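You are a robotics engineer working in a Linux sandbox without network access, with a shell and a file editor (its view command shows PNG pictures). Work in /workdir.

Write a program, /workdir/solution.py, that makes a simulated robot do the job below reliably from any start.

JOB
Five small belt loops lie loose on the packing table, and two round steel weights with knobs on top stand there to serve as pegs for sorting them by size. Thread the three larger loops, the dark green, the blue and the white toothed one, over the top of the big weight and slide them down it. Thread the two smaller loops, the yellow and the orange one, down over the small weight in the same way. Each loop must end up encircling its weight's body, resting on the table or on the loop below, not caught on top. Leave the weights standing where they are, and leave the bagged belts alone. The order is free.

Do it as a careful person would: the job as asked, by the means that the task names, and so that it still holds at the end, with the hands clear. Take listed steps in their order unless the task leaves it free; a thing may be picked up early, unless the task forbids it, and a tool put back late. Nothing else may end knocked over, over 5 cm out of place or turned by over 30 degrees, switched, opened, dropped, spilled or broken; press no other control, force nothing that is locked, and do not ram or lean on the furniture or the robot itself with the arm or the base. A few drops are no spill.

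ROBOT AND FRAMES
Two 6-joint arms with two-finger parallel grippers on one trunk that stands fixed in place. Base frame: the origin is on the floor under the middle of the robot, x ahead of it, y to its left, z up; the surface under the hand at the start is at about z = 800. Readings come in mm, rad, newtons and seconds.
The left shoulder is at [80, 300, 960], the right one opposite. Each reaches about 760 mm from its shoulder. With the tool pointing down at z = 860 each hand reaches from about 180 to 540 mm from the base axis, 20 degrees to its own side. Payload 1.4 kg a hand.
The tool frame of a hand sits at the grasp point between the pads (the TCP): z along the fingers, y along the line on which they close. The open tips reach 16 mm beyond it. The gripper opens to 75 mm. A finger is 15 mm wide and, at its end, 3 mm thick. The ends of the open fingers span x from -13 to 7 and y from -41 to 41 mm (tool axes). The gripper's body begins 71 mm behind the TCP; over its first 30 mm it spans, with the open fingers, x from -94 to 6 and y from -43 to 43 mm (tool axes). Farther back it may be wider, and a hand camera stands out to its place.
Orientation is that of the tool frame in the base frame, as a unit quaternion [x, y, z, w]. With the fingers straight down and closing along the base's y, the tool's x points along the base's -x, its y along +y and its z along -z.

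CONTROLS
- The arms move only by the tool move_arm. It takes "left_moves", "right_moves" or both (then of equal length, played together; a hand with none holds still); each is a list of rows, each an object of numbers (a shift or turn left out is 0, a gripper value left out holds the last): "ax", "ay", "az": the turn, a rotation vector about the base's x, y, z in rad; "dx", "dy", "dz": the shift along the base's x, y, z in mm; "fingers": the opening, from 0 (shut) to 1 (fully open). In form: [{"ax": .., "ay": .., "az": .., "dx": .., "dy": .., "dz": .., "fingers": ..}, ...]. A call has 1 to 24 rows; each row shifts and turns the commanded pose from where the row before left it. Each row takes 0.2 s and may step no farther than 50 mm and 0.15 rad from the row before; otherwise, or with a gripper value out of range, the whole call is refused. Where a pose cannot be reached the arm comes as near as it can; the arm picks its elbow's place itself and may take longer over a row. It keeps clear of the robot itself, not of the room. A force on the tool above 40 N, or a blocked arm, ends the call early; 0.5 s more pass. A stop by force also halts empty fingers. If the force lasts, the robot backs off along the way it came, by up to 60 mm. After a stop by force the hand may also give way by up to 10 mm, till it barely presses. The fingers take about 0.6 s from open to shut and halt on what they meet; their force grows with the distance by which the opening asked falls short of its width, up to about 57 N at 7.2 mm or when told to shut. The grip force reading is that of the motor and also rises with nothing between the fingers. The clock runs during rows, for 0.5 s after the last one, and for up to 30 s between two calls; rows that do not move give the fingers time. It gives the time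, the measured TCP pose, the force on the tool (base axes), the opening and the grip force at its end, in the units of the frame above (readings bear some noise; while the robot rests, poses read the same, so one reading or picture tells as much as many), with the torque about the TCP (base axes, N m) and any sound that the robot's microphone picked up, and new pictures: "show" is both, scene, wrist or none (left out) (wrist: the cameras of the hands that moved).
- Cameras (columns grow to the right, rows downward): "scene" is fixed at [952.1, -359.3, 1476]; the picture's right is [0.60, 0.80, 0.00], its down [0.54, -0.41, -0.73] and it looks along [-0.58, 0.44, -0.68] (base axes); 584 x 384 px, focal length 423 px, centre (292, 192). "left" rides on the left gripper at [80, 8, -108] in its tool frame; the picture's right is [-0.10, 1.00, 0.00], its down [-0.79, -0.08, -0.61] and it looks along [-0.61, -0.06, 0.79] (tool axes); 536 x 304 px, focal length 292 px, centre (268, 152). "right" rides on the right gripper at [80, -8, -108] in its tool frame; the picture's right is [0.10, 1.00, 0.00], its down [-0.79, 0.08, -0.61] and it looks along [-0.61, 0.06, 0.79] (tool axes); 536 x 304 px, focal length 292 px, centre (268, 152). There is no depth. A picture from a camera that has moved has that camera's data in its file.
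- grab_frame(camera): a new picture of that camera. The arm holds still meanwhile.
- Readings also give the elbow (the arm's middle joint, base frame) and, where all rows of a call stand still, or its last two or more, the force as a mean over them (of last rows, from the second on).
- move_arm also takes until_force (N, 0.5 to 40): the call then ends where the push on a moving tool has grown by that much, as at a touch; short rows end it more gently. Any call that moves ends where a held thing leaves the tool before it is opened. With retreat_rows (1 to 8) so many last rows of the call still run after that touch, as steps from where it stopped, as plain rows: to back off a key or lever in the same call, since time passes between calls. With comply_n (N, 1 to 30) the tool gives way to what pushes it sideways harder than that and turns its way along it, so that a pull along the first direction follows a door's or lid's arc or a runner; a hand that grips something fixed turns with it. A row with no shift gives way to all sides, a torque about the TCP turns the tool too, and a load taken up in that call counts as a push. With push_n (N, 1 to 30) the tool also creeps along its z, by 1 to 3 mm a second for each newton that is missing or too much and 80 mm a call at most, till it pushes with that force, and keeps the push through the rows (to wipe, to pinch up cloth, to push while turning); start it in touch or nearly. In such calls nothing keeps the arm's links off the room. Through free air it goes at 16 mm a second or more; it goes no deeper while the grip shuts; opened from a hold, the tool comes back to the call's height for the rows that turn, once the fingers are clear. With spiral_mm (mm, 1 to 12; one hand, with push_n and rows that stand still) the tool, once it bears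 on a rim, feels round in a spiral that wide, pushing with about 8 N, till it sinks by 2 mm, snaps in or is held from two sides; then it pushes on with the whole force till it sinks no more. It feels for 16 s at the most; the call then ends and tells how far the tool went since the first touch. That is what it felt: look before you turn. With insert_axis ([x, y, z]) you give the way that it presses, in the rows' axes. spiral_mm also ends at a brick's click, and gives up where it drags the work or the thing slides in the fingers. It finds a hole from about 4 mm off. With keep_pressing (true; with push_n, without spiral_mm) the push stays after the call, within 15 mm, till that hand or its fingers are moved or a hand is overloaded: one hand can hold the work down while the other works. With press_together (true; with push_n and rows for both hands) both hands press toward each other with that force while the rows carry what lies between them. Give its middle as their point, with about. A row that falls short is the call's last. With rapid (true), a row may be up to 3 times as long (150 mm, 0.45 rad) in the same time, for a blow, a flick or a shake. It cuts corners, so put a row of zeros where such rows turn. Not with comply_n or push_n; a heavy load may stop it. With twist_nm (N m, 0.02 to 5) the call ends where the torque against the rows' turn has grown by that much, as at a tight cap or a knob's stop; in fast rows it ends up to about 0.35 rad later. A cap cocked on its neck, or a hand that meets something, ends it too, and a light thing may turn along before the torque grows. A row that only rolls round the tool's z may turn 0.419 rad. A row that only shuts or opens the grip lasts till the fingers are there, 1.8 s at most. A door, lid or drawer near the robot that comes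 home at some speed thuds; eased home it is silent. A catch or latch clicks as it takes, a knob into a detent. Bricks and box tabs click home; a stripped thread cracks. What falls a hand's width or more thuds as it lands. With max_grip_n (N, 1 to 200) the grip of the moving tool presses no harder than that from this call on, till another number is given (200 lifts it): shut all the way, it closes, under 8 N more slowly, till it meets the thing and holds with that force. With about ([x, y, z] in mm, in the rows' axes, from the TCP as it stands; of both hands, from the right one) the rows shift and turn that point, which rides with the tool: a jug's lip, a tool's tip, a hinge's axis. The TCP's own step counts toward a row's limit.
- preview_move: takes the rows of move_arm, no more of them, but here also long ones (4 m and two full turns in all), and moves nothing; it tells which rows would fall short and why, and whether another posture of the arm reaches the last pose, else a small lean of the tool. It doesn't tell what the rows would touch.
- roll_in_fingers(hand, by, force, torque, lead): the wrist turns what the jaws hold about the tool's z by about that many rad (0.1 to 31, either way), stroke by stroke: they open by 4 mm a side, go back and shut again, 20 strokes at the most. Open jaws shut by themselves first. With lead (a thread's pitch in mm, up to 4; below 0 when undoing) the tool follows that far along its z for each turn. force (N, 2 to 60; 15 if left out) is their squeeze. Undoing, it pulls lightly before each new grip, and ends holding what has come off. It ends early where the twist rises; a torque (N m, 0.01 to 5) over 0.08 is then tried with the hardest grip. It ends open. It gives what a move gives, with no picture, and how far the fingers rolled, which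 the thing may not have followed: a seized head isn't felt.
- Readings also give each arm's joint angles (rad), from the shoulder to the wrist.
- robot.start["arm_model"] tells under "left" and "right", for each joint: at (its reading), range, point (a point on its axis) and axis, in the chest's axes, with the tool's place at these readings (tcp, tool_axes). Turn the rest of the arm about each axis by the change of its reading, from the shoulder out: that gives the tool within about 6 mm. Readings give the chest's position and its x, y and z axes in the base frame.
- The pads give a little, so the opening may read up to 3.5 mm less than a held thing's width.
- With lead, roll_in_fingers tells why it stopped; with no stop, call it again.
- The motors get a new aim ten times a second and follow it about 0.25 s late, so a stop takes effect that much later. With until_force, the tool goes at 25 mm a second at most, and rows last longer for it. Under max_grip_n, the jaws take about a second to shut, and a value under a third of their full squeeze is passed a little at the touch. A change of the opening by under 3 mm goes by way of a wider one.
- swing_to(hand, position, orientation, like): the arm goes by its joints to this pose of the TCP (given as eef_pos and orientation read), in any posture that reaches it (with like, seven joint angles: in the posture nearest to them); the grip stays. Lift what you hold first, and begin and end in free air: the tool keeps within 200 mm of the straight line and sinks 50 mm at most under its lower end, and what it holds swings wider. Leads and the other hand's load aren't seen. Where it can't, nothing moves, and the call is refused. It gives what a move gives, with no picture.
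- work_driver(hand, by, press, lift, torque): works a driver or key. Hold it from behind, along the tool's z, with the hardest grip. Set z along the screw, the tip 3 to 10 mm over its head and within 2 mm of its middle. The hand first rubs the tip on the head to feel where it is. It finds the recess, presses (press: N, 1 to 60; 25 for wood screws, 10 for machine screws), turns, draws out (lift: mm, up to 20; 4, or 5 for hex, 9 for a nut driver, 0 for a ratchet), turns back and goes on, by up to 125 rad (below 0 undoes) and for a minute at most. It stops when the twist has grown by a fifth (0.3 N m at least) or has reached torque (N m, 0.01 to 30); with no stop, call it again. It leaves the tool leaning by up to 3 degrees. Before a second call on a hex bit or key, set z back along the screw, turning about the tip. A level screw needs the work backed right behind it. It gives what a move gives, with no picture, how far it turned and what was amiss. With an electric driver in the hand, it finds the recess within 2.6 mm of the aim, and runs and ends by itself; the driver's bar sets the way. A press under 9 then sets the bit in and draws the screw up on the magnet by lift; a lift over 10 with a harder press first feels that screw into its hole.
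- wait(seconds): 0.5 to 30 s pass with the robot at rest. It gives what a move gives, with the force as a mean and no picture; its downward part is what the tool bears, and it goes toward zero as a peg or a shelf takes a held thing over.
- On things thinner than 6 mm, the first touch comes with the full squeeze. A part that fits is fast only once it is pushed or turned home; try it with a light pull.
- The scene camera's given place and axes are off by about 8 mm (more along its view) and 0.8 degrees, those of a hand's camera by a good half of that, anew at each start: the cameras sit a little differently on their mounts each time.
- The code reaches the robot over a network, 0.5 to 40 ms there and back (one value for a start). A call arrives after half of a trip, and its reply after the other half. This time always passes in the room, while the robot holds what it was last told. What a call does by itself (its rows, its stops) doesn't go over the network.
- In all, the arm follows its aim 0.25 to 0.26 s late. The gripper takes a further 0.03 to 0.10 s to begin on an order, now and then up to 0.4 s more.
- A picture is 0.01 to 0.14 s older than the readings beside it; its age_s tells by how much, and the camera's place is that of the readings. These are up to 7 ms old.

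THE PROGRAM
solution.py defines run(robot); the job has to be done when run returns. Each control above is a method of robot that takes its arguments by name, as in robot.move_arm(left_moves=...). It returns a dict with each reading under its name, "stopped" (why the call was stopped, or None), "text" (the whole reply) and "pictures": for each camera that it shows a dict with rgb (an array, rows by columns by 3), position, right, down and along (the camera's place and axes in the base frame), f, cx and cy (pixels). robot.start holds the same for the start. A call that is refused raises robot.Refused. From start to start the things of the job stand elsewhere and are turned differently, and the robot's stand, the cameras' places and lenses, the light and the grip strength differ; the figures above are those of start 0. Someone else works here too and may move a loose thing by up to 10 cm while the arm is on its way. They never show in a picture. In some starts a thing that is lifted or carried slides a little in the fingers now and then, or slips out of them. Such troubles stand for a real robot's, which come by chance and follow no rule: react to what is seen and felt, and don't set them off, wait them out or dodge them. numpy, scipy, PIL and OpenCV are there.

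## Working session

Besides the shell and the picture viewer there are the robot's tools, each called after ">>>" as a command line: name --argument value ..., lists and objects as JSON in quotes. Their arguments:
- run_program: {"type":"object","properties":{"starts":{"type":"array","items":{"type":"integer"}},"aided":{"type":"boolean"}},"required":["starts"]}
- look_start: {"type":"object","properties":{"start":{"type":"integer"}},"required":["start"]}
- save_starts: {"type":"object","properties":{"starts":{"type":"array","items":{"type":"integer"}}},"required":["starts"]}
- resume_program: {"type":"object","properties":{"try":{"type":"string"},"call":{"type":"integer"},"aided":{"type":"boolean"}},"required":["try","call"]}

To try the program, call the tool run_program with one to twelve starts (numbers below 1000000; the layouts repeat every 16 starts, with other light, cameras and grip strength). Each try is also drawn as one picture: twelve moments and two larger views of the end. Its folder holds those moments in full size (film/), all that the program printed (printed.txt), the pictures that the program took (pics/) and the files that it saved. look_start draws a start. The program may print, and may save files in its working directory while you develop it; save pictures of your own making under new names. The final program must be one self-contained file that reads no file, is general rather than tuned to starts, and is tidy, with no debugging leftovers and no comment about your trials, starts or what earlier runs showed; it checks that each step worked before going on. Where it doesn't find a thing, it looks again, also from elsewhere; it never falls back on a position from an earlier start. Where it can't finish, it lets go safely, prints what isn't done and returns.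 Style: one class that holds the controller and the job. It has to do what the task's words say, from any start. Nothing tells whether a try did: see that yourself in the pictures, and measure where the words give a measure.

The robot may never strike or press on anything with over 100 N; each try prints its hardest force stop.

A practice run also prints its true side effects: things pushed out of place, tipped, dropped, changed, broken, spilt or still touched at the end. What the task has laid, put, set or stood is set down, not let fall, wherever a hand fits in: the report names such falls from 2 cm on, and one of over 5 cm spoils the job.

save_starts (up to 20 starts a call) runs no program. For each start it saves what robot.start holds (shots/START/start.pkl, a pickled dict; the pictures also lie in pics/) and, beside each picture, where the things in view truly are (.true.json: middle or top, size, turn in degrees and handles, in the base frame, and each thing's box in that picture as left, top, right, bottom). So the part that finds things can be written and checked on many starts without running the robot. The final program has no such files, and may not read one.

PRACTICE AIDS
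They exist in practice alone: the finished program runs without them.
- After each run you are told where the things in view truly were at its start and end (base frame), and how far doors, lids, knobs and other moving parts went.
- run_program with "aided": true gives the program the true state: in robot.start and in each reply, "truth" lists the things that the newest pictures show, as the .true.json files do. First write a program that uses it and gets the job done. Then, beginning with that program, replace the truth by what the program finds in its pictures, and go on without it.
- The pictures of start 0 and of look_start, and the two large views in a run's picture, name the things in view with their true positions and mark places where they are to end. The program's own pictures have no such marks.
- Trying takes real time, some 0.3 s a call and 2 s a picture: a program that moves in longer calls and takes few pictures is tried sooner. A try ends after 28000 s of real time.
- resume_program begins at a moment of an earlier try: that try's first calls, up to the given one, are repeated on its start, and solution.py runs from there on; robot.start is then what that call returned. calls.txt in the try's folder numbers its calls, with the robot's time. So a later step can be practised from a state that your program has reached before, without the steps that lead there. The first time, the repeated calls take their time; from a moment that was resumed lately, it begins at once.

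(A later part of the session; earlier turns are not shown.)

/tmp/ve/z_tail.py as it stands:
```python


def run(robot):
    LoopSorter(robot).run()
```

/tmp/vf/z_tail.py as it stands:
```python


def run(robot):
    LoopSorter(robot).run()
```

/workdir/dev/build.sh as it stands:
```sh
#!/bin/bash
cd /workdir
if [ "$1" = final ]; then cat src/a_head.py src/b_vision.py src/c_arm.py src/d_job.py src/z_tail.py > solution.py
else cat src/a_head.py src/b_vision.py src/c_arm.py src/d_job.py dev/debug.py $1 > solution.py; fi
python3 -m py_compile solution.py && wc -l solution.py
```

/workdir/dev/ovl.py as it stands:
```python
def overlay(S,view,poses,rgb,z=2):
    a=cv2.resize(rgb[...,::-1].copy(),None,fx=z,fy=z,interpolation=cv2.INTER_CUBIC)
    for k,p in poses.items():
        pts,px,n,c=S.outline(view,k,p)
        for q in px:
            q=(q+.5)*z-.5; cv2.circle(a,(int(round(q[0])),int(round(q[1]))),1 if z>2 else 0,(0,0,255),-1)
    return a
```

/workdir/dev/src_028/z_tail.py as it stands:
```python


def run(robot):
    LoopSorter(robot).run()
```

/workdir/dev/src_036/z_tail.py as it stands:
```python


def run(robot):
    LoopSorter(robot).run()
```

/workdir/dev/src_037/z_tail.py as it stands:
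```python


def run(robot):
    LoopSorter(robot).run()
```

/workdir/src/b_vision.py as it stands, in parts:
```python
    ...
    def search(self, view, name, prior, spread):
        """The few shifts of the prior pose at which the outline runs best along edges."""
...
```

```bash
cd /workdir; for d in runs/03[5-7]_start*; do echo "$(basename $d): $(grep -h Setback $d/printed.txt | sed -e 's/Setback: the //' -e 's/ loop//' | sort | uniq -c | tr -s ' ' | tr '\n' ';')"; done | awk 'length>16'; python3 - <<'EOF'
import re,glob
for d in sorted(glob.glob('runs/03[5-9]_start*')):
    L=open(d+'/trace.txt').read().split('\n')
    for i,l in enumerate(L):
        m=re.search(r'DESCENT (\w+).*, (-?[\d.]+)\) .*, (-?[\d.]+)\) .*, (-?[\d.]+)\)$',l)
        if m and float(m[4])<0.5:
            res='ok'
            for k in L[i+1:]:
                if 'SETBACK' in k: res='CAUGHT'; break
                if 'grip ' in k: break
            print(d[5:],m[1],m[2],m[3],m[4],res)
EOF
```

```text
035_start119:  1 orange caught on the small weight.;
035_start131:  1 orange caught on the small weight.;
035_start134:  1 orange caught on the small weight.; 1 white is not under the hand.;
035_start135:  1 yellow caught on the small weight.;
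035_start137:  1 small weight is not where it was.; 1 yellow caught on the small weight.;
036_start131:  2 white is not seen in the fingers.;
036_start134:  1 Setback: stopped in row 1 (right hand): the held thing left the tool; the commanded pose is now the measured one.; 1 big weight is not under the.; 1 white is no longer in the fingers.;
036_start139:  3 white is not seen in the fingers.;
036_start141:  1 blue is not under the hand.; 1 orange caught on the small weight.;
036_start142:  1 fingers did not close on the wall of the yellow.;
036_start143:  1 big weight is out of reach with this grip.; 1 blue is no longer in the fingers.; 1 blue is not under the hand.; 1 orange caught on the small weight.;
036_start145:  1 green caught on the big weight.;
037_start131:  1 orange caught on the small weight.;
037_start143:  1 green caught on the big weight.;
037_start149:  1 blue is no longer in the fingers.;
037_start153:  1 fingers did not close on the wall of the yellow.;
037_start154:  1 Setback: another lies against the big weight.; 1 Setback: not found: green.; 2 green caught on the big weight.; 4 green is not under the hand.; 3 green is not where it was.; 1 right hand did not get where it was sent.;
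035_start120 blue 8.1 8.1 -1.8 ok
035_start131 blue 8.1 8.1 -0.0 ok
035_start136 blue 8.1 8.1 -1.2 ok
035_start136 orange 4.5 4.0 -0.3 ok
036_start131 blue 8.1 6.4 0.3 ok
036_start135 blue 8.1 6.1 0.3 ok
036_start139 blue 8.1 6.3 -1.9 ok
036_start141 orange 4.5 2.0 0.1 CAUGHT
036_start141 orange 4.5 2.0 0.0 ok
036_start142 blue 8.1 5.7 -0.5 ok
036_start142 orange 4.5 2.0 0.2 ok
036_start143 orange 4.5 2.2 0.3 CAUGHT
036_start143 orange 4.5 2.1 0.3 ok
037_start131 blue 8.1 6.5 -0.5 ok
037_start139 blue 8.1 7.1 -1.0 ok
037_start139 orange 4.5 2.3 0.2 ok
037_start143 orange 4.5 2.0 -0.1 ok
037_start147 orange 4.5 2.5 0.4 ok
037_start152 blue 8.1 6.6 -0.2 ok
037_start152 orange 4.5 2.0 0.0 ok
037_start155 blue 8.1 7.1 -1.0 ok
039_start164 blue 8.1 6.0 -0.3 ok
039_start166 orange 4.5 1.4 -3.6 CAUGHT
039_start166 orange 4.5 1.3 -3.7 CAUGHT
039_start166 orange 4.5 1.0 -4.0 CAUGHT
039_start171 blue 8.1 6.3 -0.1 ok
```

```bash
cd /workdir; python3 dev/vw.py 039:164 6 7; ls runs/039_start164/film | head -20; sed -n 14,18p runs/039_start164/calls.txt
```

```text
00_0s.png
01_14s.png
02_40s.png
03_61s.png
04_84s.png
05_100s.png
06_123s.png
07_143s.png
08_173s.png
09_208s.png
10_259s.png
11_276s.png
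14 28.1 s move_arm
15 29.2 s move_arm
16 30.8 s move_arm
17 33.8 s move_arm
18 36.0 s move_arm
```

View /workdir/runs/039_start164/film.png

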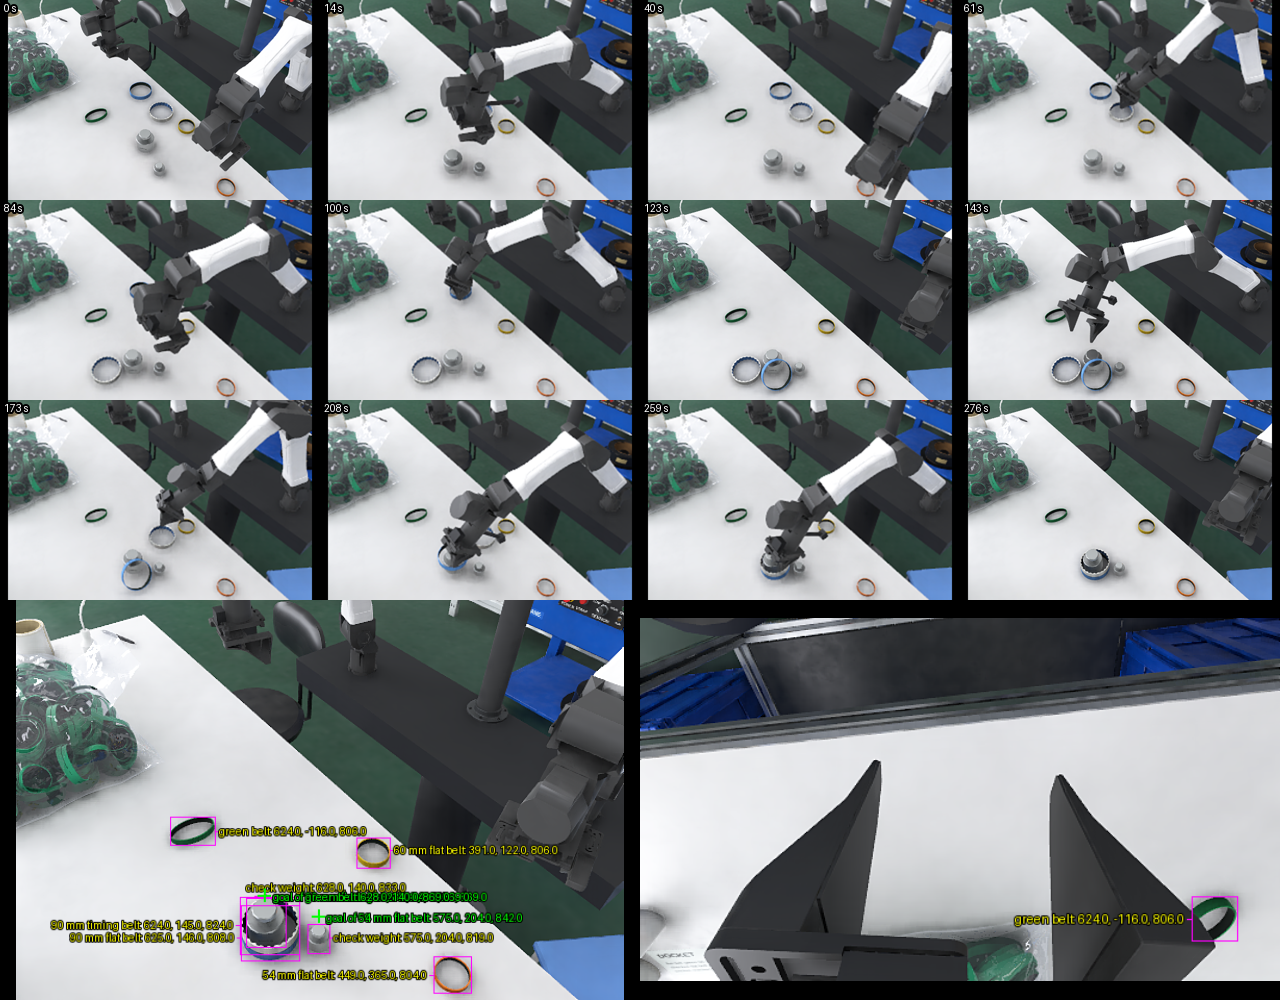

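```bash
cd /workdir; cat > /tmp/x5.py <<'EOF'
def experiment(d):
    r=d.robot
    print(d.start['left_eef_pos'],d.start['left_joint angles'], d.start['arm_model']['left']['range'])
    for i in range(11):
        o=r.move_arm(left_moves=[{'dz':-3.},{'dz':0.}],show='both' if i in (6,9) else 'none')
        print(i,o['left_eef_pos'],o['left_wrist_force'],o['left_ft_torque'],o['left_joint angles'],o['left_elbow'],o['stopped'])
        if o['stopped']: break
    r.grab_frame(camera='scene')
EOF
dev/build.sh /tmp/x5.py
```

```text
1197 solution.py
```

>>> resume_program --try "039_start164" --call 15 --aided true

```text
start 164: the program ran to its end; ended at 39 s after 13 calls; force stops 0; side effects: none; picture: runs/040_start164/film.png
truly, at the start (base frame, mm): 60 mm flat belt middle [391.0, 122.0, 806.0], turned -33.0 degrees; check weight middle [575.0, 204.0, 819.0], turned -29.0 degrees; 54 mm flat belt middle [449.0, 365.0, 804.0], turned -152.0 degrees; 90 mm timing belt middle [422.0, 14.0, 808.0], turned -71.0 degrees; check weight middle [553.0, 99.0, 833.0], turned 131.0 degrees; 90 mm flat belt middle [418.0, -128.0, 808.0], turned -91.0 degrees; green belt middle [624.0, -116.0, 806.0], turned -7.0 degrees; packing list middle [790.0, 330.0, 800.0], its own corners [[736.0, 213.0, 800.0], [918.0, 318.0, 801.0], [844.0, 447.0, 800.0], [662.0, 342.0, 800.0]], 100% lying open; bag of belts middle [751.0, -512.0, 890.0], turned 93.0 degrees
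truly, at the end (base frame, mm): 60 mm flat belt middle [391.0, 122.0, 806.0], turned -33.0 degrees; check weight middle [575.0, 204.0, 819.0], turned -29.0 degrees; 54 mm flat belt middle [449.0, 365.0, 804.0], turned -152.0 degrees; 90 mm timing belt middle [422.0, 14.0, 808.0], turned -71.0 degrees; check weight middle [628.0, 140.0, 833.0], turned 145.0 degrees; 90 mm flat belt middle [418.0, -128.0, 808.0], turned -91.0 degrees; green belt middle [624.0, -116.0, 806.0], turned -7.0 degrees
[372.5, 102.3, 840.6] [0.607, 0.14, 0.0, 2.447, -0.202, 1.67, 0.014] [[-2.58309, 3.01942], [-1.53589, 2.05949], [0.0, 0.0], [0.03491, 3.05433], [-1.53589, 1.53589], [0.03491, 3.10669], [-2.05949, 2.05949]]
0 [374.2, 100.7, 838.9] [-2.4, 1.7, 1.1] [0.0, 0.08, 0.02] [0.607, 0.152, 0.0, 2.445, -0.218, 1.67, 0.014] [109.0, 265.9, 1221.2] None
1 [374.5, 100.1, 837.3] [-1.0, 1.3, 0.3] [-0.01, 0.07, 0.02] [0.609, 0.159, 0.0, 2.445, -0.225, 1.67, 0.014] [111.0, 265.1, 1220.8] None
2 [375.6, 98.8, 835.3] [-1.0, 1.7, 1.5] [0.03, 0.1, -0.03] [0.609, 0.169, 0.0, 2.445, -0.241, 1.67, 0.014] [113.1, 263.0, 1219.8] None
3 [377.1, 98.1, 833.8] [-1.0, 0.9, 2.3] [0.01, 0.09, 0.0] [0.609, 0.18, 0.0, 2.447, -0.255, 1.67, 0.014] [115.0, 262.0, 1219.9] None
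4 [378.2, 97.1, 832.0] [1.8, 1.2, 2.8] [0.01, 0.07, -0.01] [0.611, 0.19, 0.0, 2.447, -0.269, 1.67, 0.014] [117.1, 260.0, 1218.9] None
5 [377.8, 96.9, 828.7] [-0.7, -0.3, 1.6] [0.03, 0.05, -0.06] [0.611, 0.201, 0.0, 2.452, -0.286, 1.67, 0.016] [118.9, 258.0, 1219.1] None
6 [378.6, 97.1, 825.7] [-0.6, -0.6, 2.7] [-0.01, 0.09, -0.03] [0.609, 0.213, 0.0, 2.454, -0.298, 1.67, 0.014] [121.8, 257.0, 1217.9] None
7 [378.4, 97.2, 822.4] [-0.2, 0.2, 1.9] [0.01, 0.1, -0.01] [0.611, 0.225, 0.0, 2.457, -0.314, 1.67, 0.014] [125.1, 254.9, 1217.1] None
8 [378.9, 97.1, 818.9] [0.4, -0.4, 1.8] [0.02, 0.09, -0.02] [0.609, 0.237, 0.0, 2.459, -0.33, 1.672, 0.014] [126.9, 252.9, 1217.0] None
9 [379.0, 96.6, 818.9] [-1.3, 1.3, 4.3] [0.02, 0.15, -0.01] [0.611, 0.239, 0.0, 2.461, -0.335, 1.672, 0.016] [128.0, 252.9, 1216.1] None
10 [379.2, 96.8, 818.6] [-3.6, 3.5, 9.6] [-0.1, 0.25, -0.1] [0.609, 0.241, 0.0, 2.463, -0.34, 1.672, 0.014] [128.1, 252.0, 1215.9] None
```

```bash
cd /workdir; cat > /tmp/x5.py <<'EOF'
def experiment(d):
    print(d.start['text'][:1500])
    d.robot.grab_frame(camera='scene')
    d.robot.grab_frame(camera='left')
EOF
dev/build.sh /tmp/x5.py; ls runs/039_start164 runs/040_start164
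```

```text
1193 solution.py
runs/039_start164:
calls.txt
film
film.png
pics
printed.txt
solution.py
trace.txt
views.pkl

runs/040_start164:
calls.txt
film
film.png
pics
printed.txt
solution.py
trace.txt
views.pkl
```

>>> resume_program --try "039_start164" --call 16 --aided true

```text
start 164: the program ran to its end; ended at 31 s after 3 calls; force stops 1, the hardest at 40 N; side effects: none; picture: runs/041_start164/film.png
truly, at the start (base frame, mm): 60 mm flat belt middle [391.0, 122.0, 806.0], turned -33.0 degrees; check weight middle [575.0, 204.0, 819.0], turned -29.0 degrees; 54 mm flat belt middle [449.0, 365.0, 804.0], turned -152.0 degrees; 90 mm timing belt middle [422.0, 14.0, 808.0], turned -71.0 degrees; check weight middle [553.0, 99.0, 833.0], turned 131.0 degrees; 90 mm flat belt middle [418.0, -128.0, 808.0], turned -91.0 degrees; green belt middle [624.0, -116.0, 806.0], turned -7.0 degrees; packing list middle [790.0, 330.0, 800.0], its own corners [[736.0, 213.0, 800.0], [918.0, 318.0, 801.0], [844.0, 447.0, 800.0], [662.0, 342.0, 800.0]], 100% lying open; bag of belts middle [751.0, -512.0, 890.0], turned 93.0 degrees
truly, at the end (base frame, mm): 60 mm flat belt middle [391.0, 122.0, 806.0], turned -33.0 degrees; check weight middle [575.0, 204.0, 819.0], turned -29.0 degrees; 54 mm flat belt middle [449.0, 365.0, 804.0], turned -152.0 degrees; 90 mm timing belt middle [422.0, 14.0, 808.0], turned -71.0 degrees; check weight middle [628.0, 140.0, 833.0], turned 145.0 degrees; 90 mm flat belt middle [418.0, -128.0, 808.0], turned -91.0 degrees; green belt middle [624.0, -116.0, 806.0], turned -7.0 degrees
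time: 30.8
left_eef_pos: [372.7, 100.9, 819.1]
left_orientation: [0.254, 0.893, -0.069, 0.364]
left_wrist_force: [0.5, 0.6, -0.5]
left_ft_torque: [-0.01, -0.02, -0.03]
left_opening: 30.6
left_gripper_force: 0.1
left_joint angles: [0.609, 0.218, 0.0, 2.47, -0.3, 1.67, 0.016]
left_elbow: [123.0, 256.0, 1218.1]
right_eef_pos: [296.6, -379.4, 950.6]
right_orientation: [0.149, 0.989, -0.001, 0.002]
right_wrist_force: [0.4, 0.6, 0.2]
right_ft_torque: [0.02, -0.02, 0.01]
right_opening: 75.1
right_gripper_force: 0.2
right_joint angles: [-0.319, 0.084, 0.0, 1.855, 1.197, 1.573, -0.019]
right_elbow: [100.0, -313.1, 1223.1]
left joints allow a turn about the tool's z of: [2.094, -2.094]
chest position: [0.1, -0.0, 960.2]
chest axes: [[1.0, 0.0, 0.0], [0.0, 1.0, 0.0], [0.0, 0.0, 1.0]]
stops so far: 1, the hardest at 40 N
stopped in row 6 (left hand): the force on the tool passed its limit at 40 N (the readings are from after the stop); the commanded pose is now the measured one
```

```bash
cd /workdir; dev/build.sh; cp -r src dev/src_042
```

```text
1189 solution.py
```

>>> run_program --starts '[154,172,173,174,175,176,177,178,179,180,181,182]' --aided true

```text
start 154: the program ran to its end; ended at 270 s after 170 calls; force stops 0; side effects: none; picture: runs/042_start154/film.png
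truly, at the start (base frame, mm): 60 mm flat belt middle [483.0, 44.0, 806.0], turned 32.0 degrees; check weight middle [590.0, 176.0, 819.0], turned -81.0 degrees; 54 mm flat belt middle [417.0, 225.0, 804.0], turned -140.0 degrees; 90 mm timing belt middle [490.0, -70.0, 808.0], turned -83.0 degrees; check weight middle [581.0, -89.0, 833.0], turned 178.0 degrees; 90 mm flat belt middle [501.0, -193.0, 808.0], turned -29.0 degrees; green belt middle [670.0, -154.0, 806.0], turned -6.0 degrees; packing list middle [790.0, 280.0, 800.0], its own corners [[736.0, 163.0, 800.0], [918.0, 268.0, 801.0], [844.0, 397.0, 800.0], [662.0, 292.0, 800.0]], 100% lying open
truly, at the end (base frame, mm): 60 mm flat belt middle [585.0, 174.0, 814.0], turned 57.0 degrees; check weight middle [589.0, 170.0, 819.0], turned -81.0 degrees; 54 mm flat belt middle [587.0, 171.0, 804.0], turned -134.0 degrees; 90 mm timing belt middle [575.0, -89.0, 808.0], turned -78.0 degrees; check weight middle [581.0, -89.0, 833.0], turned 178.0 degrees; 90 mm flat belt middle [573.0, -88.0, 824.0], turned -18.0 degrees; green belt middle [582.0, -88.0, 850.0], turned -28.0 degrees
Done: the blue loop lies round the body of the big weight.
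Done: the white loop lies round the body of the big weight.
Done: the orange loop lies round the body of the small weight.
Done: the yellow loop lies round the body of the small weight.
Not done in full: the green loop lies round the neck of the big weight, on its shoulder. Its hole is narrower than the body.

start 172: the program ran to its end; ended at 285 s after 176 calls; force stops 0; side effects: none; picture: runs/042_start172/film.png
truly, at the start (base frame, mm): 60 mm flat belt middle [406.0, 80.0, 806.0], turned -41.0 degrees; check weight middle [532.0, 142.0, 819.0], turned 9.0 degrees; 54 mm flat belt middle [471.0, 231.0, 804.0], turned 46.0 degrees; 90 mm timing belt middle [379.0, -34.0, 808.0], turned -73.0 degrees; check weight middle [527.0, 33.0, 833.0], turned 150.0 degrees; 90 mm flat belt middle [459.0, -182.0, 808.0], turned 23.0 degrees; green belt middle [602.0, -149.0, 806.0], turned 97.0 degrees; packing list middle [740.0, 280.0, 800.0], its own corners [[686.0, 163.0, 800.0], [868.0, 268.0, 801.0], [794.0, 397.0, 800.0], [612.0, 292.0, 800.0]], 100% lying open; bag of belts middle [701.0, -562.0, 890.0], turned 93.0 degrees
truly, at the end (base frame, mm): 60 mm flat belt middle [532.0, 136.0, 814.0], turned -18.0 degrees; check weight middle [532.0, 143.0, 819.0], turned 8.0 degrees; 54 mm flat belt middle [530.0, 144.0, 804.0], turned 60.0 degrees; 90 mm timing belt middle [526.0, 27.0, 824.0], turned -72.0 degrees; check weight middle [527.0, 33.0, 833.0], turned 150.0 degrees; 90 mm flat belt middle [524.0, 26.0, 808.0], turned 17.0 degrees; green belt middle [526.0, 37.0, 850.0], turned 109.0 degrees
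Setback: the fingers did not close on the wall of the white loop.
Done: the blue loop lies round the body of the big weight.
Done: the white loop lies round the body of the big weight.
Done: the orange loop lies round the body of the small weight.
Done: the yellow loop lies round the body of the small weight.
Not done in full: the green loop lies round the neck of the big weight, on its shoulder. Its hole is narrower than the body.

start 173: the program ran to its end; ended at 251 s after 153 calls; force stops 0; side effects: none; picture: runs/042_start173/film.png
truly, at the start (base frame, mm): 60 mm flat belt middle [486.0, 117.0, 806.0], turned 104.0 degrees; check weight middle [572.0, 146.0, 819.0], turned 63.0 degrees; 54 mm flat belt middle [391.0, 205.0, 804.0], turned 33.0 degrees; 90 mm timing belt middle [431.0, -48.0, 808.0], turned 160.0 degrees; check weight middle [549.0, 15.0, 833.0], turned -64.0 degrees; 90 mm flat belt middle [450.0, -160.0, 808.0], turned 90.0 degrees; green belt middle [624.0, -162.0, 806.0], turned 27.0 degrees; packing list middle [790.0, 330.0, 800.0], its own corners [[736.0, 213.0, 800.0], [918.0, 318.0, 801.0], [844.0, 447.0, 800.0], [662.0, 342.0, 800.0]], 100% lying open; bag of belts middle [751.0, -512.0, 890.0], turned 93.0 degrees
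truly, at the end (base frame, mm): 60 mm flat belt middle [570.0, 146.0, 814.0], turned 112.0 degrees; check weight middle [572.0, 141.0, 819.0], turned 61.0 degrees; 54 mm flat belt middle [573.0, 144.0, 804.0], turned 49.0 degrees; 90 mm timing belt middle [555.0, 14.0, 824.0], turned 150.0 degrees; check weight middle [549.0, 16.0, 833.0], turned -64.0 degrees; 90 mm flat belt middle [548.0, 8.0, 808.0], turned 93.0 degrees; green belt middle [550.0, 16.0, 850.0], turned 82.0 degrees
Done: the blue loop lies round the body of the big weight.
Done: the white loop lies round the body of the big weight.
Done: the orange loop lies round the body of the small weight.
Done: the yellow loop lies round the body of the small weight.
Not done in full: the green loop lies round the neck of the big weight, on its shoulder. Its hole is narrower than the body.

start 174: the program ran to its end; ended at 255 s after 162 calls; force stops 0; side effects: none; picture: runs/042_start174/film.png
truly, at the start (base frame, mm): 60 mm flat belt middle [489.0, 103.0, 806.0], turned 173.0 degrees; check weight middle [580.0, 147.0, 819.0], turned -154.0 degrees; 54 mm flat belt middle [405.0, 198.0, 804.0], turned -142.0 degrees; 90 mm timing belt middle [475.0, -24.0, 808.0], turned -29.0 degrees; check weight middle [597.0, 7.0, 833.0], turned 95.0 degrees; 90 mm flat belt middle [397.0, -179.0, 808.0], turned -74.0 degrees; green belt middle [620.0, -173.0, 806.0], turned 68.0 degrees; packing list middle [790.0, 280.0, 800.0], its own corners [[736.0, 163.0, 800.0], [918.0, 268.0, 801.0], [844.0, 397.0, 800.0], [662.0, 292.0, 800.0]], 100% lying open
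truly, at the end (base frame, mm): 60 mm flat belt middle [577.0, 149.0, 814.0], turned 151.0 degrees; check weight middle [582.0, 150.0, 819.0], turned -155.0 degrees; 54 mm flat belt middle [582.0, 147.0, 804.0], turned -152.0 degrees; 90 mm timing belt middle [593.0, 8.0, 824.0], turned -21.0 degrees; check weight middle [597.0, 7.0, 833.0], turned 95.0 degrees; 90 mm flat belt middle [591.0, 10.0, 808.0], turned -71.0 degrees; green belt middle [598.0, 5.0, 850.0], turned 68.0 degrees
Done: the blue loop lies round the body of the big weight.
Done: the white loop lies round the body of the big weight.
Done: the orange loop lies round the body of the small weight.
Done: the yellow loop lies round the body of the small weight.
Not done in full: the green loop lies round the neck of the big weight, on its shoulder. Its hole is narrower than the body.

start 175: the program ran to its end; ended at 295 s after 185 calls; force stops 0; side effects: none; picture: runs/042_start175/film.png
truly, at the start (base frame, mm): 60 mm flat belt middle [388.0, 111.0, 806.0], turned -130.0 degrees; check weight middle [490.0, 223.0, 819.0], turned 2.0 degrees; 54 mm flat belt middle [415.0, 240.0, 804.0], turned 99.0 degrees; 90 mm timing belt middle [444.0, 7.0, 808.0], turned -166.0 degrees; check weight middle [574.0, 38.0, 833.0], turned 135.0 degrees; 90 mm flat belt middle [439.0, -139.0, 808.0], turned 169.0 degrees; green belt middle [702.0, -144.0, 806.0], turned 62.0 degrees; packing list middle [790.0, 330.0, 800.0], its own corners [[736.0, 213.0, 800.0], [918.0, 318.0, 801.0], [844.0, 447.0, 800.0], [662.0, 342.0, 800.0]], 100% lying open; bag of belts middle [751.0, -512.0, 890.0], turned 93.0 degrees
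truly, at the end (base frame, mm): 60 mm flat belt middle [490.0, 221.0, 814.0], turned -118.0 degrees; check weight middle [491.0, 227.0, 819.0], turned 2.0 degrees; 54 mm flat belt middle [491.0, 224.0, 804.0], turned 99.0 degrees; 90 mm timing belt middle [567.0, 36.0, 824.0], turned -161.0 degrees; check weight middle [574.0, 38.0, 833.0], turned 135.0 degrees; 90 mm flat belt middle [573.0, 44.0, 808.0], turned -162.0 degrees; green belt middle [575.0, 41.0, 850.0], turned 87.0 degrees
Setback: the green loop caught on the big weight.
Setback: the green loop caught on the big weight.
Done: the blue loop lies round the body of the big weight.
Done: the white loop lies round the body of the big weight.
Done: the orange loop lies round the body of the small weight.
Done: the yellow loop lies round the body of the small weight.
Not done in full: the green loop lies round the neck of the big weight, on its shoulder. Its hole is narrower than the body.

start 176: the program ran to its end; ended at 275 s after 172 calls; force stops 0; side effects: none; picture: runs/042_start176/film.png
truly, at the start (base frame, mm): 60 mm flat belt middle [412.0, 70.0, 806.0], turned -34.0 degrees; check weight middle [592.0, 124.0, 819.0], turned -86.0 degrees; 54 mm flat belt middle [496.0, 207.0, 804.0], turned 77.0 degrees; 90 mm timing belt middle [438.0, -44.0, 808.0], turned 93.0 degrees; check weight middle [528.0, 51.0, 833.0], turned 10.0 degrees; 90 mm flat belt middle [429.0, -193.0, 808.0], turned -157.0 degrees; green belt middle [611.0, -147.0, 806.0], turned 49.0 degrees; packing list middle [790.0, 280.0, 800.0], its own corners [[736.0, 163.0, 800.0], [918.0, 268.0, 801.0], [844.0, 397.0, 800.0], [662.0, 292.0, 800.0]], 100% lying open
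truly, at the end (base frame, mm): 60 mm flat belt middle [592.0, 126.0, 814.0], turned 0.0 degrees; check weight middle [592.0, 122.0, 819.0], turned -86.0 degrees; 54 mm flat belt middle [593.0, 127.0, 804.0], turned 74.0 degrees; 90 mm timing belt middle [524.0, 49.0, 824.0], turned 113.0 degrees; check weight middle [529.0, 52.0, 833.0], turned 11.0 degrees; 90 mm flat belt middle [522.0, 52.0, 808.0], turned -142.0 degrees; green belt middle [530.0, 50.0, 850.0], turned 80.0 degrees
Done: the blue loop lies round the body of the big weight.
Done: the white loop lies round the body of the big weight.
Done: the orange loop lies round the body of the small weight.
Done: the yellow loop lies round the body of the small weight.
Not done in full: the green loop lies round the neck of the big weight, on its shoulder. Its hole is narrower than the body.

start 177: the program ran to its end; ended at 325 s after 203 calls; force stops 0; side effects: none; picture: runs/042_start177/film.png
truly, at the start (base frame, mm): 60 mm flat belt middle [421.0, 39.0, 806.0], turned -113.0 degrees; check weight middle [570.0, 154.0, 819.0], turned 45.0 degrees; 54 mm flat belt middle [417.0, 187.0, 804.0], turned -151.0 degrees; 90 mm timing belt middle [481.0, -84.0, 808.0], turned 81.0 degrees; check weight middle [575.0, 0.0, 833.0], turned -15.0 degrees; 90 mm flat belt middle [454.0, -203.0, 808.0], turned 110.0 degrees; green belt middle [699.0, -123.0, 806.0], turned 17.0 degrees; packing list middle [790.0, 280.0, 800.0], its own corners [[736.0, 163.0, 800.0], [918.0, 268.0, 801.0], [844.0, 397.0, 800.0], [662.0, 292.0, 800.0]], 100% lying open
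truly, at the end (base frame, mm): 60 mm flat belt middle [572.0, 165.0, 814.0], turned -85.0 degrees; check weight middle [573.0, 158.0, 819.0], turned 44.0 degrees; 54 mm flat belt middle [573.0, 154.0, 804.0], turned -161.0 degrees; 90 mm timing belt middle [570.0, 1.0, 824.0], turned 100.0 degrees; check weight middle [576.0, -1.0, 833.0], turned -15.0 degrees; 90 mm flat belt middle [572.0, -6.0, 808.0], turned 141.0 degrees; green belt middle [581.0, -5.0, 850.0], turned -41.0 degrees
Setback: the orange loop is not under the hand.
Setback: the green loop caught on the big weight.
Setback: the green loop caught on the big weight.
Done: the blue loop lies round the body of the big weight.
Done: the white loop lies round the body of the big weight.
Done: the orange loop lies round the body of the small weight.
Done: the yellow loop lies round the body of the small weight.
Not done in full: the green loop lies round the neck of the big weight, on its shoulder. Its hole is narrower than the body.

start 178: the program ran to its end; ended at 245 s after 152 calls; force stops 0; side effects: none; picture: runs/042_start178/film.png
truly, at the start (base frame, mm): 60 mm flat belt middle [427.0, 34.0, 806.0], turned 92.0 degrees; check weight middle [504.0, 163.0, 819.0], turned -102.0 degrees; 54 mm flat belt middle [396.0, 230.0, 804.0], turned -111.0 degrees; 90 mm timing belt middle [444.0, -66.0, 808.0], turned 154.0 degrees; check weight middle [565.0, -44.0, 833.0], turned -178.0 degrees; 90 mm flat belt middle [414.0, -203.0, 808.0], turned -35.0 degrees; green belt middle [566.0, -146.0, 806.0], turned 33.0 degrees; packing list middle [790.0, 280.0, 800.0], its own corners [[736.0, 163.0, 800.0], [918.0, 268.0, 801.0], [844.0, 397.0, 800.0], [662.0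, 292.0, 800.0]], 100% lying open
truly, at the end (base frame, mm): 60 mm flat belt middle [503.0, 154.0, 814.0], turned 80.0 degrees; check weight middle [506.0, 159.0, 819.0], turned -99.0 degrees; 54 mm flat belt middle [504.0, 162.0, 804.0], turned -58.0 degrees; 90 mm timing belt middle [559.0, -41.0, 824.0], turned 159.0 degrees; check weight middle [565.0, -44.0, 833.0], turned -178.0 degrees; 90 mm flat belt middle [558.0, -42.0, 808.0], turned -11.0 degrees; green belt middle [564.0, -47.0, 850.0], turned 69.0 degrees
Done: the blue loop lies round the body of the big weight.
Done: the white loop lies round the body of the big weight.
Done: the orange loop lies round the body of the small weight.
Done: the yellow loop lies round the body of the small weight.
Not done in full: the green loop lies round the neck of the big weight, on its shoulder. Its hole is narrower than the body.

start 179: the program ran to its end; ended at 238 s after 156 calls; force stops 0; side effects: none; picture: runs/042_start179/film.png
truly, at the start (base frame, mm): 60 mm flat belt middle [376.0, 67.0, 806.0], turned 85.0 degrees; check weight middle [487.0, 179.0, 819.0], turned -52.0 degrees; 54 mm flat belt middle [354.0, 241.0, 804.0], turned -20.0 degrees; 90 mm timing belt middle [408.0, -72.0, 808.0], turned -27.0 degrees; check weight middle [544.0, -75.0, 833.0], turned 95.0 degrees; 90 mm flat belt middle [432.0, -201.0, 808.0], turned -35.0 degrees; green belt middle [594.0, -248.0, 806.0], turned -85.0 degrees; packing list middle [740.0, 280.0, 800.0], its own corners [[686.0, 163.0, 800.0], [868.0, 268.0, 801.0], [794.0, 397.0, 800.0], [612.0, 292.0, 800.0]], 100% lying open; bag of belts middle [701.0, -562.0, 890.0], turned 93.0 degrees; roll of clear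 tape middle [640.0, 660.0, 830.0], turned 90.0 degrees
truly, at the end (base frame, mm): 60 mm flat belt middle [489.0, 182.0, 814.0], turned 111.0 degrees; check weight middle [486.0, 176.0, 819.0], turned -53.0 degrees; 54 mm flat belt middle [486.0, 178.0, 804.0], turned -9.0 degrees; 90 mm timing belt middle [540.0, -81.0, 824.0], turned -60.0 degrees; check weight middle [544.0, -75.0, 833.0], turned 95.0 degrees; 90 mm flat belt middle [545.0, -82.0, 808.0], turned -42.0 degrees; green belt middle [544.0, -76.0, 850.0], turned -53.0 degrees
Done: the blue loop lies round the body of the big weight.
Done: the white loop lies round the body of the big weight.
Done: the orange loop lies round the body of the small weight.
Done: the yellow loop lies round the body of the small weight.
Not done in full: the green loop lies round the neck of the big weight, on its shoulder. Its hole is narrower than the body.

start 180: the program ran to its end; ended at 265 s after 165 calls; force stops 0; side effects: none; picture: runs/042_start180/film.png
truly, at the start (base frame, mm): 60 mm flat belt middle [391.0, 122.0, 806.0], turned -33.0 degrees; check weight middle [575.0, 204.0, 819.0], turned -29.0 degrees; 54 mm flat belt middle [449.0, 365.0, 804.0], turned -152.0 degrees; 90 mm timing belt middle [422.0, 14.0, 808.0], turned -71.0 degrees; check weight middle [553.0, 99.0, 833.0], turned 131.0 degrees; 90 mm flat belt middle [418.0, -128.0, 808.0], turned -91.0 degrees; green belt middle [624.0, -116.0, 806.0], turned -7.0 degrees; packing list middle [790.0, 330.0, 800.0], its own corners [[736.0, 213.0, 800.0], [918.0, 318.0, 801.0], [844.0, 447.0, 800.0], [662.0, 342.0, 800.0]], 100% lying open; bag of belts middle [751.0, -512.0, 890.0], turned 93.0 degrees
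truly, at the end (base frame, mm): 60 mm flat belt middle [574.0, 210.0, 814.0], turned 1.0 degrees; check weight middle [575.0, 204.0, 819.0], turned -33.0 degrees; 54 mm flat belt middle [576.0, 207.0, 804.0], turned 172.0 degrees; 90 mm timing belt middle [549.0, 103.0, 824.0], turned -58.0 degrees; check weight middle [553.0, 98.0, 833.0], turned 131.0 degrees; 90 mm flat belt middle [554.0, 106.0, 808.0], turned -81.0 degrees; green belt middle [550.0, 100.0, 850.0], turned 2.0 degrees
Setback: the green loop is not under the hand.
Done: the blue loop lies round the body of the big weight.
Done: the white loop lies round the body of the big weight.
Done: the orange loop lies round the body of the small weight.
Done: the yellow loop lies round the body of the small weight.
Not done in full: the green loop lies round the neck of the big weight, on its shoulder. Its hole is narrower than the body.

start 181: the program ran to its end; ended at 251 s after 159 calls; force stops 0; side effects: none; picture: runs/042_start181/film.png
truly, at the start (base frame, mm): 60 mm flat belt middle [463.0, 91.0, 806.0], turned 177.0 degrees; check weight middle [564.0, 226.0, 819.0], turned -21.0 degrees; 54 mm flat belt middle [498.0, 348.0, 804.0], turned -107.0 degrees; 90 mm timing belt middle [446.0, -28.0, 808.0], turned 41.0 degrees; check weight middle [567.0, 16.0, 833.0], turned -90.0 degrees; 90 mm flat belt middle [470.0, -159.0, 808.0], turned 30.0 degrees; green belt middle [630.0, -181.0, 806.0], turned -83.0 degrees
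truly, at the end (base frame, mm): 60 mm flat belt middle [561.0, 225.0, 814.0], turned -145.0 degrees; check weight middle [564.0, 221.0, 819.0], turned -23.0 degrees; 54 mm flat belt middle [564.0, 225.0, 804.0], turned -119.0 degrees; 90 mm timing belt middle [568.0, 10.0, 824.0], turned 18.0 degrees; check weight middle [567.0, 16.0, 833.0], turned -90.0 degrees; 90 mm flat belt middle [560.0, 19.0, 808.0], turned 38.0 degrees; green belt middle [566.0, 19.0, 850.0], turned -81.0 degrees
Done: the blue loop lies round the body of the big weight.
Done: the white loop lies round the body of the big weight.
Done: the orange loop lies round the body of the small weight.
Done: the yellow loop lies round the body of the small weight.
Not done in full: the green loop lies round the neck of the big weight, on its shoulder. Its hole is narrower than the body.

start 182: the program ran to its end; ended at 248 s after 157 calls; force stops 0; side effects: none; picture: runs/042_start182/film.png
truly, at the start (base frame, mm): 60 mm flat belt middle [447.0, 7.0, 806.0], turned -78.0 degrees; check weight middle [631.0, 130.0, 819.0], turned 3.0 degrees; 54 mm flat belt middle [465.0, 171.0, 804.0], turned 45.0 degrees; 90 mm timing belt middle [466.0, -126.0, 808.0], turned 8.0 degrees; check weight middle [609.0, -88.0, 833.0], turned 73.0 degrees; 90 mm flat belt middle [425.0, -241.0, 808.0], turned 71.0 degrees; green belt middle [617.0, -242.0, 806.0], turned 80.0 degrees
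truly, at the end (base frame, mm): 60 mm flat belt middle [628.0, 133.0, 814.0], turned -58.0 degrees; check weight middle [631.0, 129.0, 819.0], turned 0.0 degrees; 54 mm flat belt middle [633.0, 132.0, 804.0], turned 52.0 degrees; 90 mm timing belt middle [603.0, -86.0, 824.0], turned 17.0 degrees; check weight middle [609.0, -88.0, 833.0], turned 73.0 degrees; 90 mm flat belt middle [602.0, -85.0, 808.0], turned 104.0 degrees; green belt middle [610.0, -86.0, 850.0], turned 96.0 degrees
Done: the blue loop lies round the body of the big weight.
Done: the white loop lies round the body of the big weight.
Done: the orange loop lies round the body of the small weight.
Done: the yellow loop lies round the body of the small weight.
Not done in full: the green loop lies round the neck of the big weight, on its shoulder. Its hole is narrower than the body.
```

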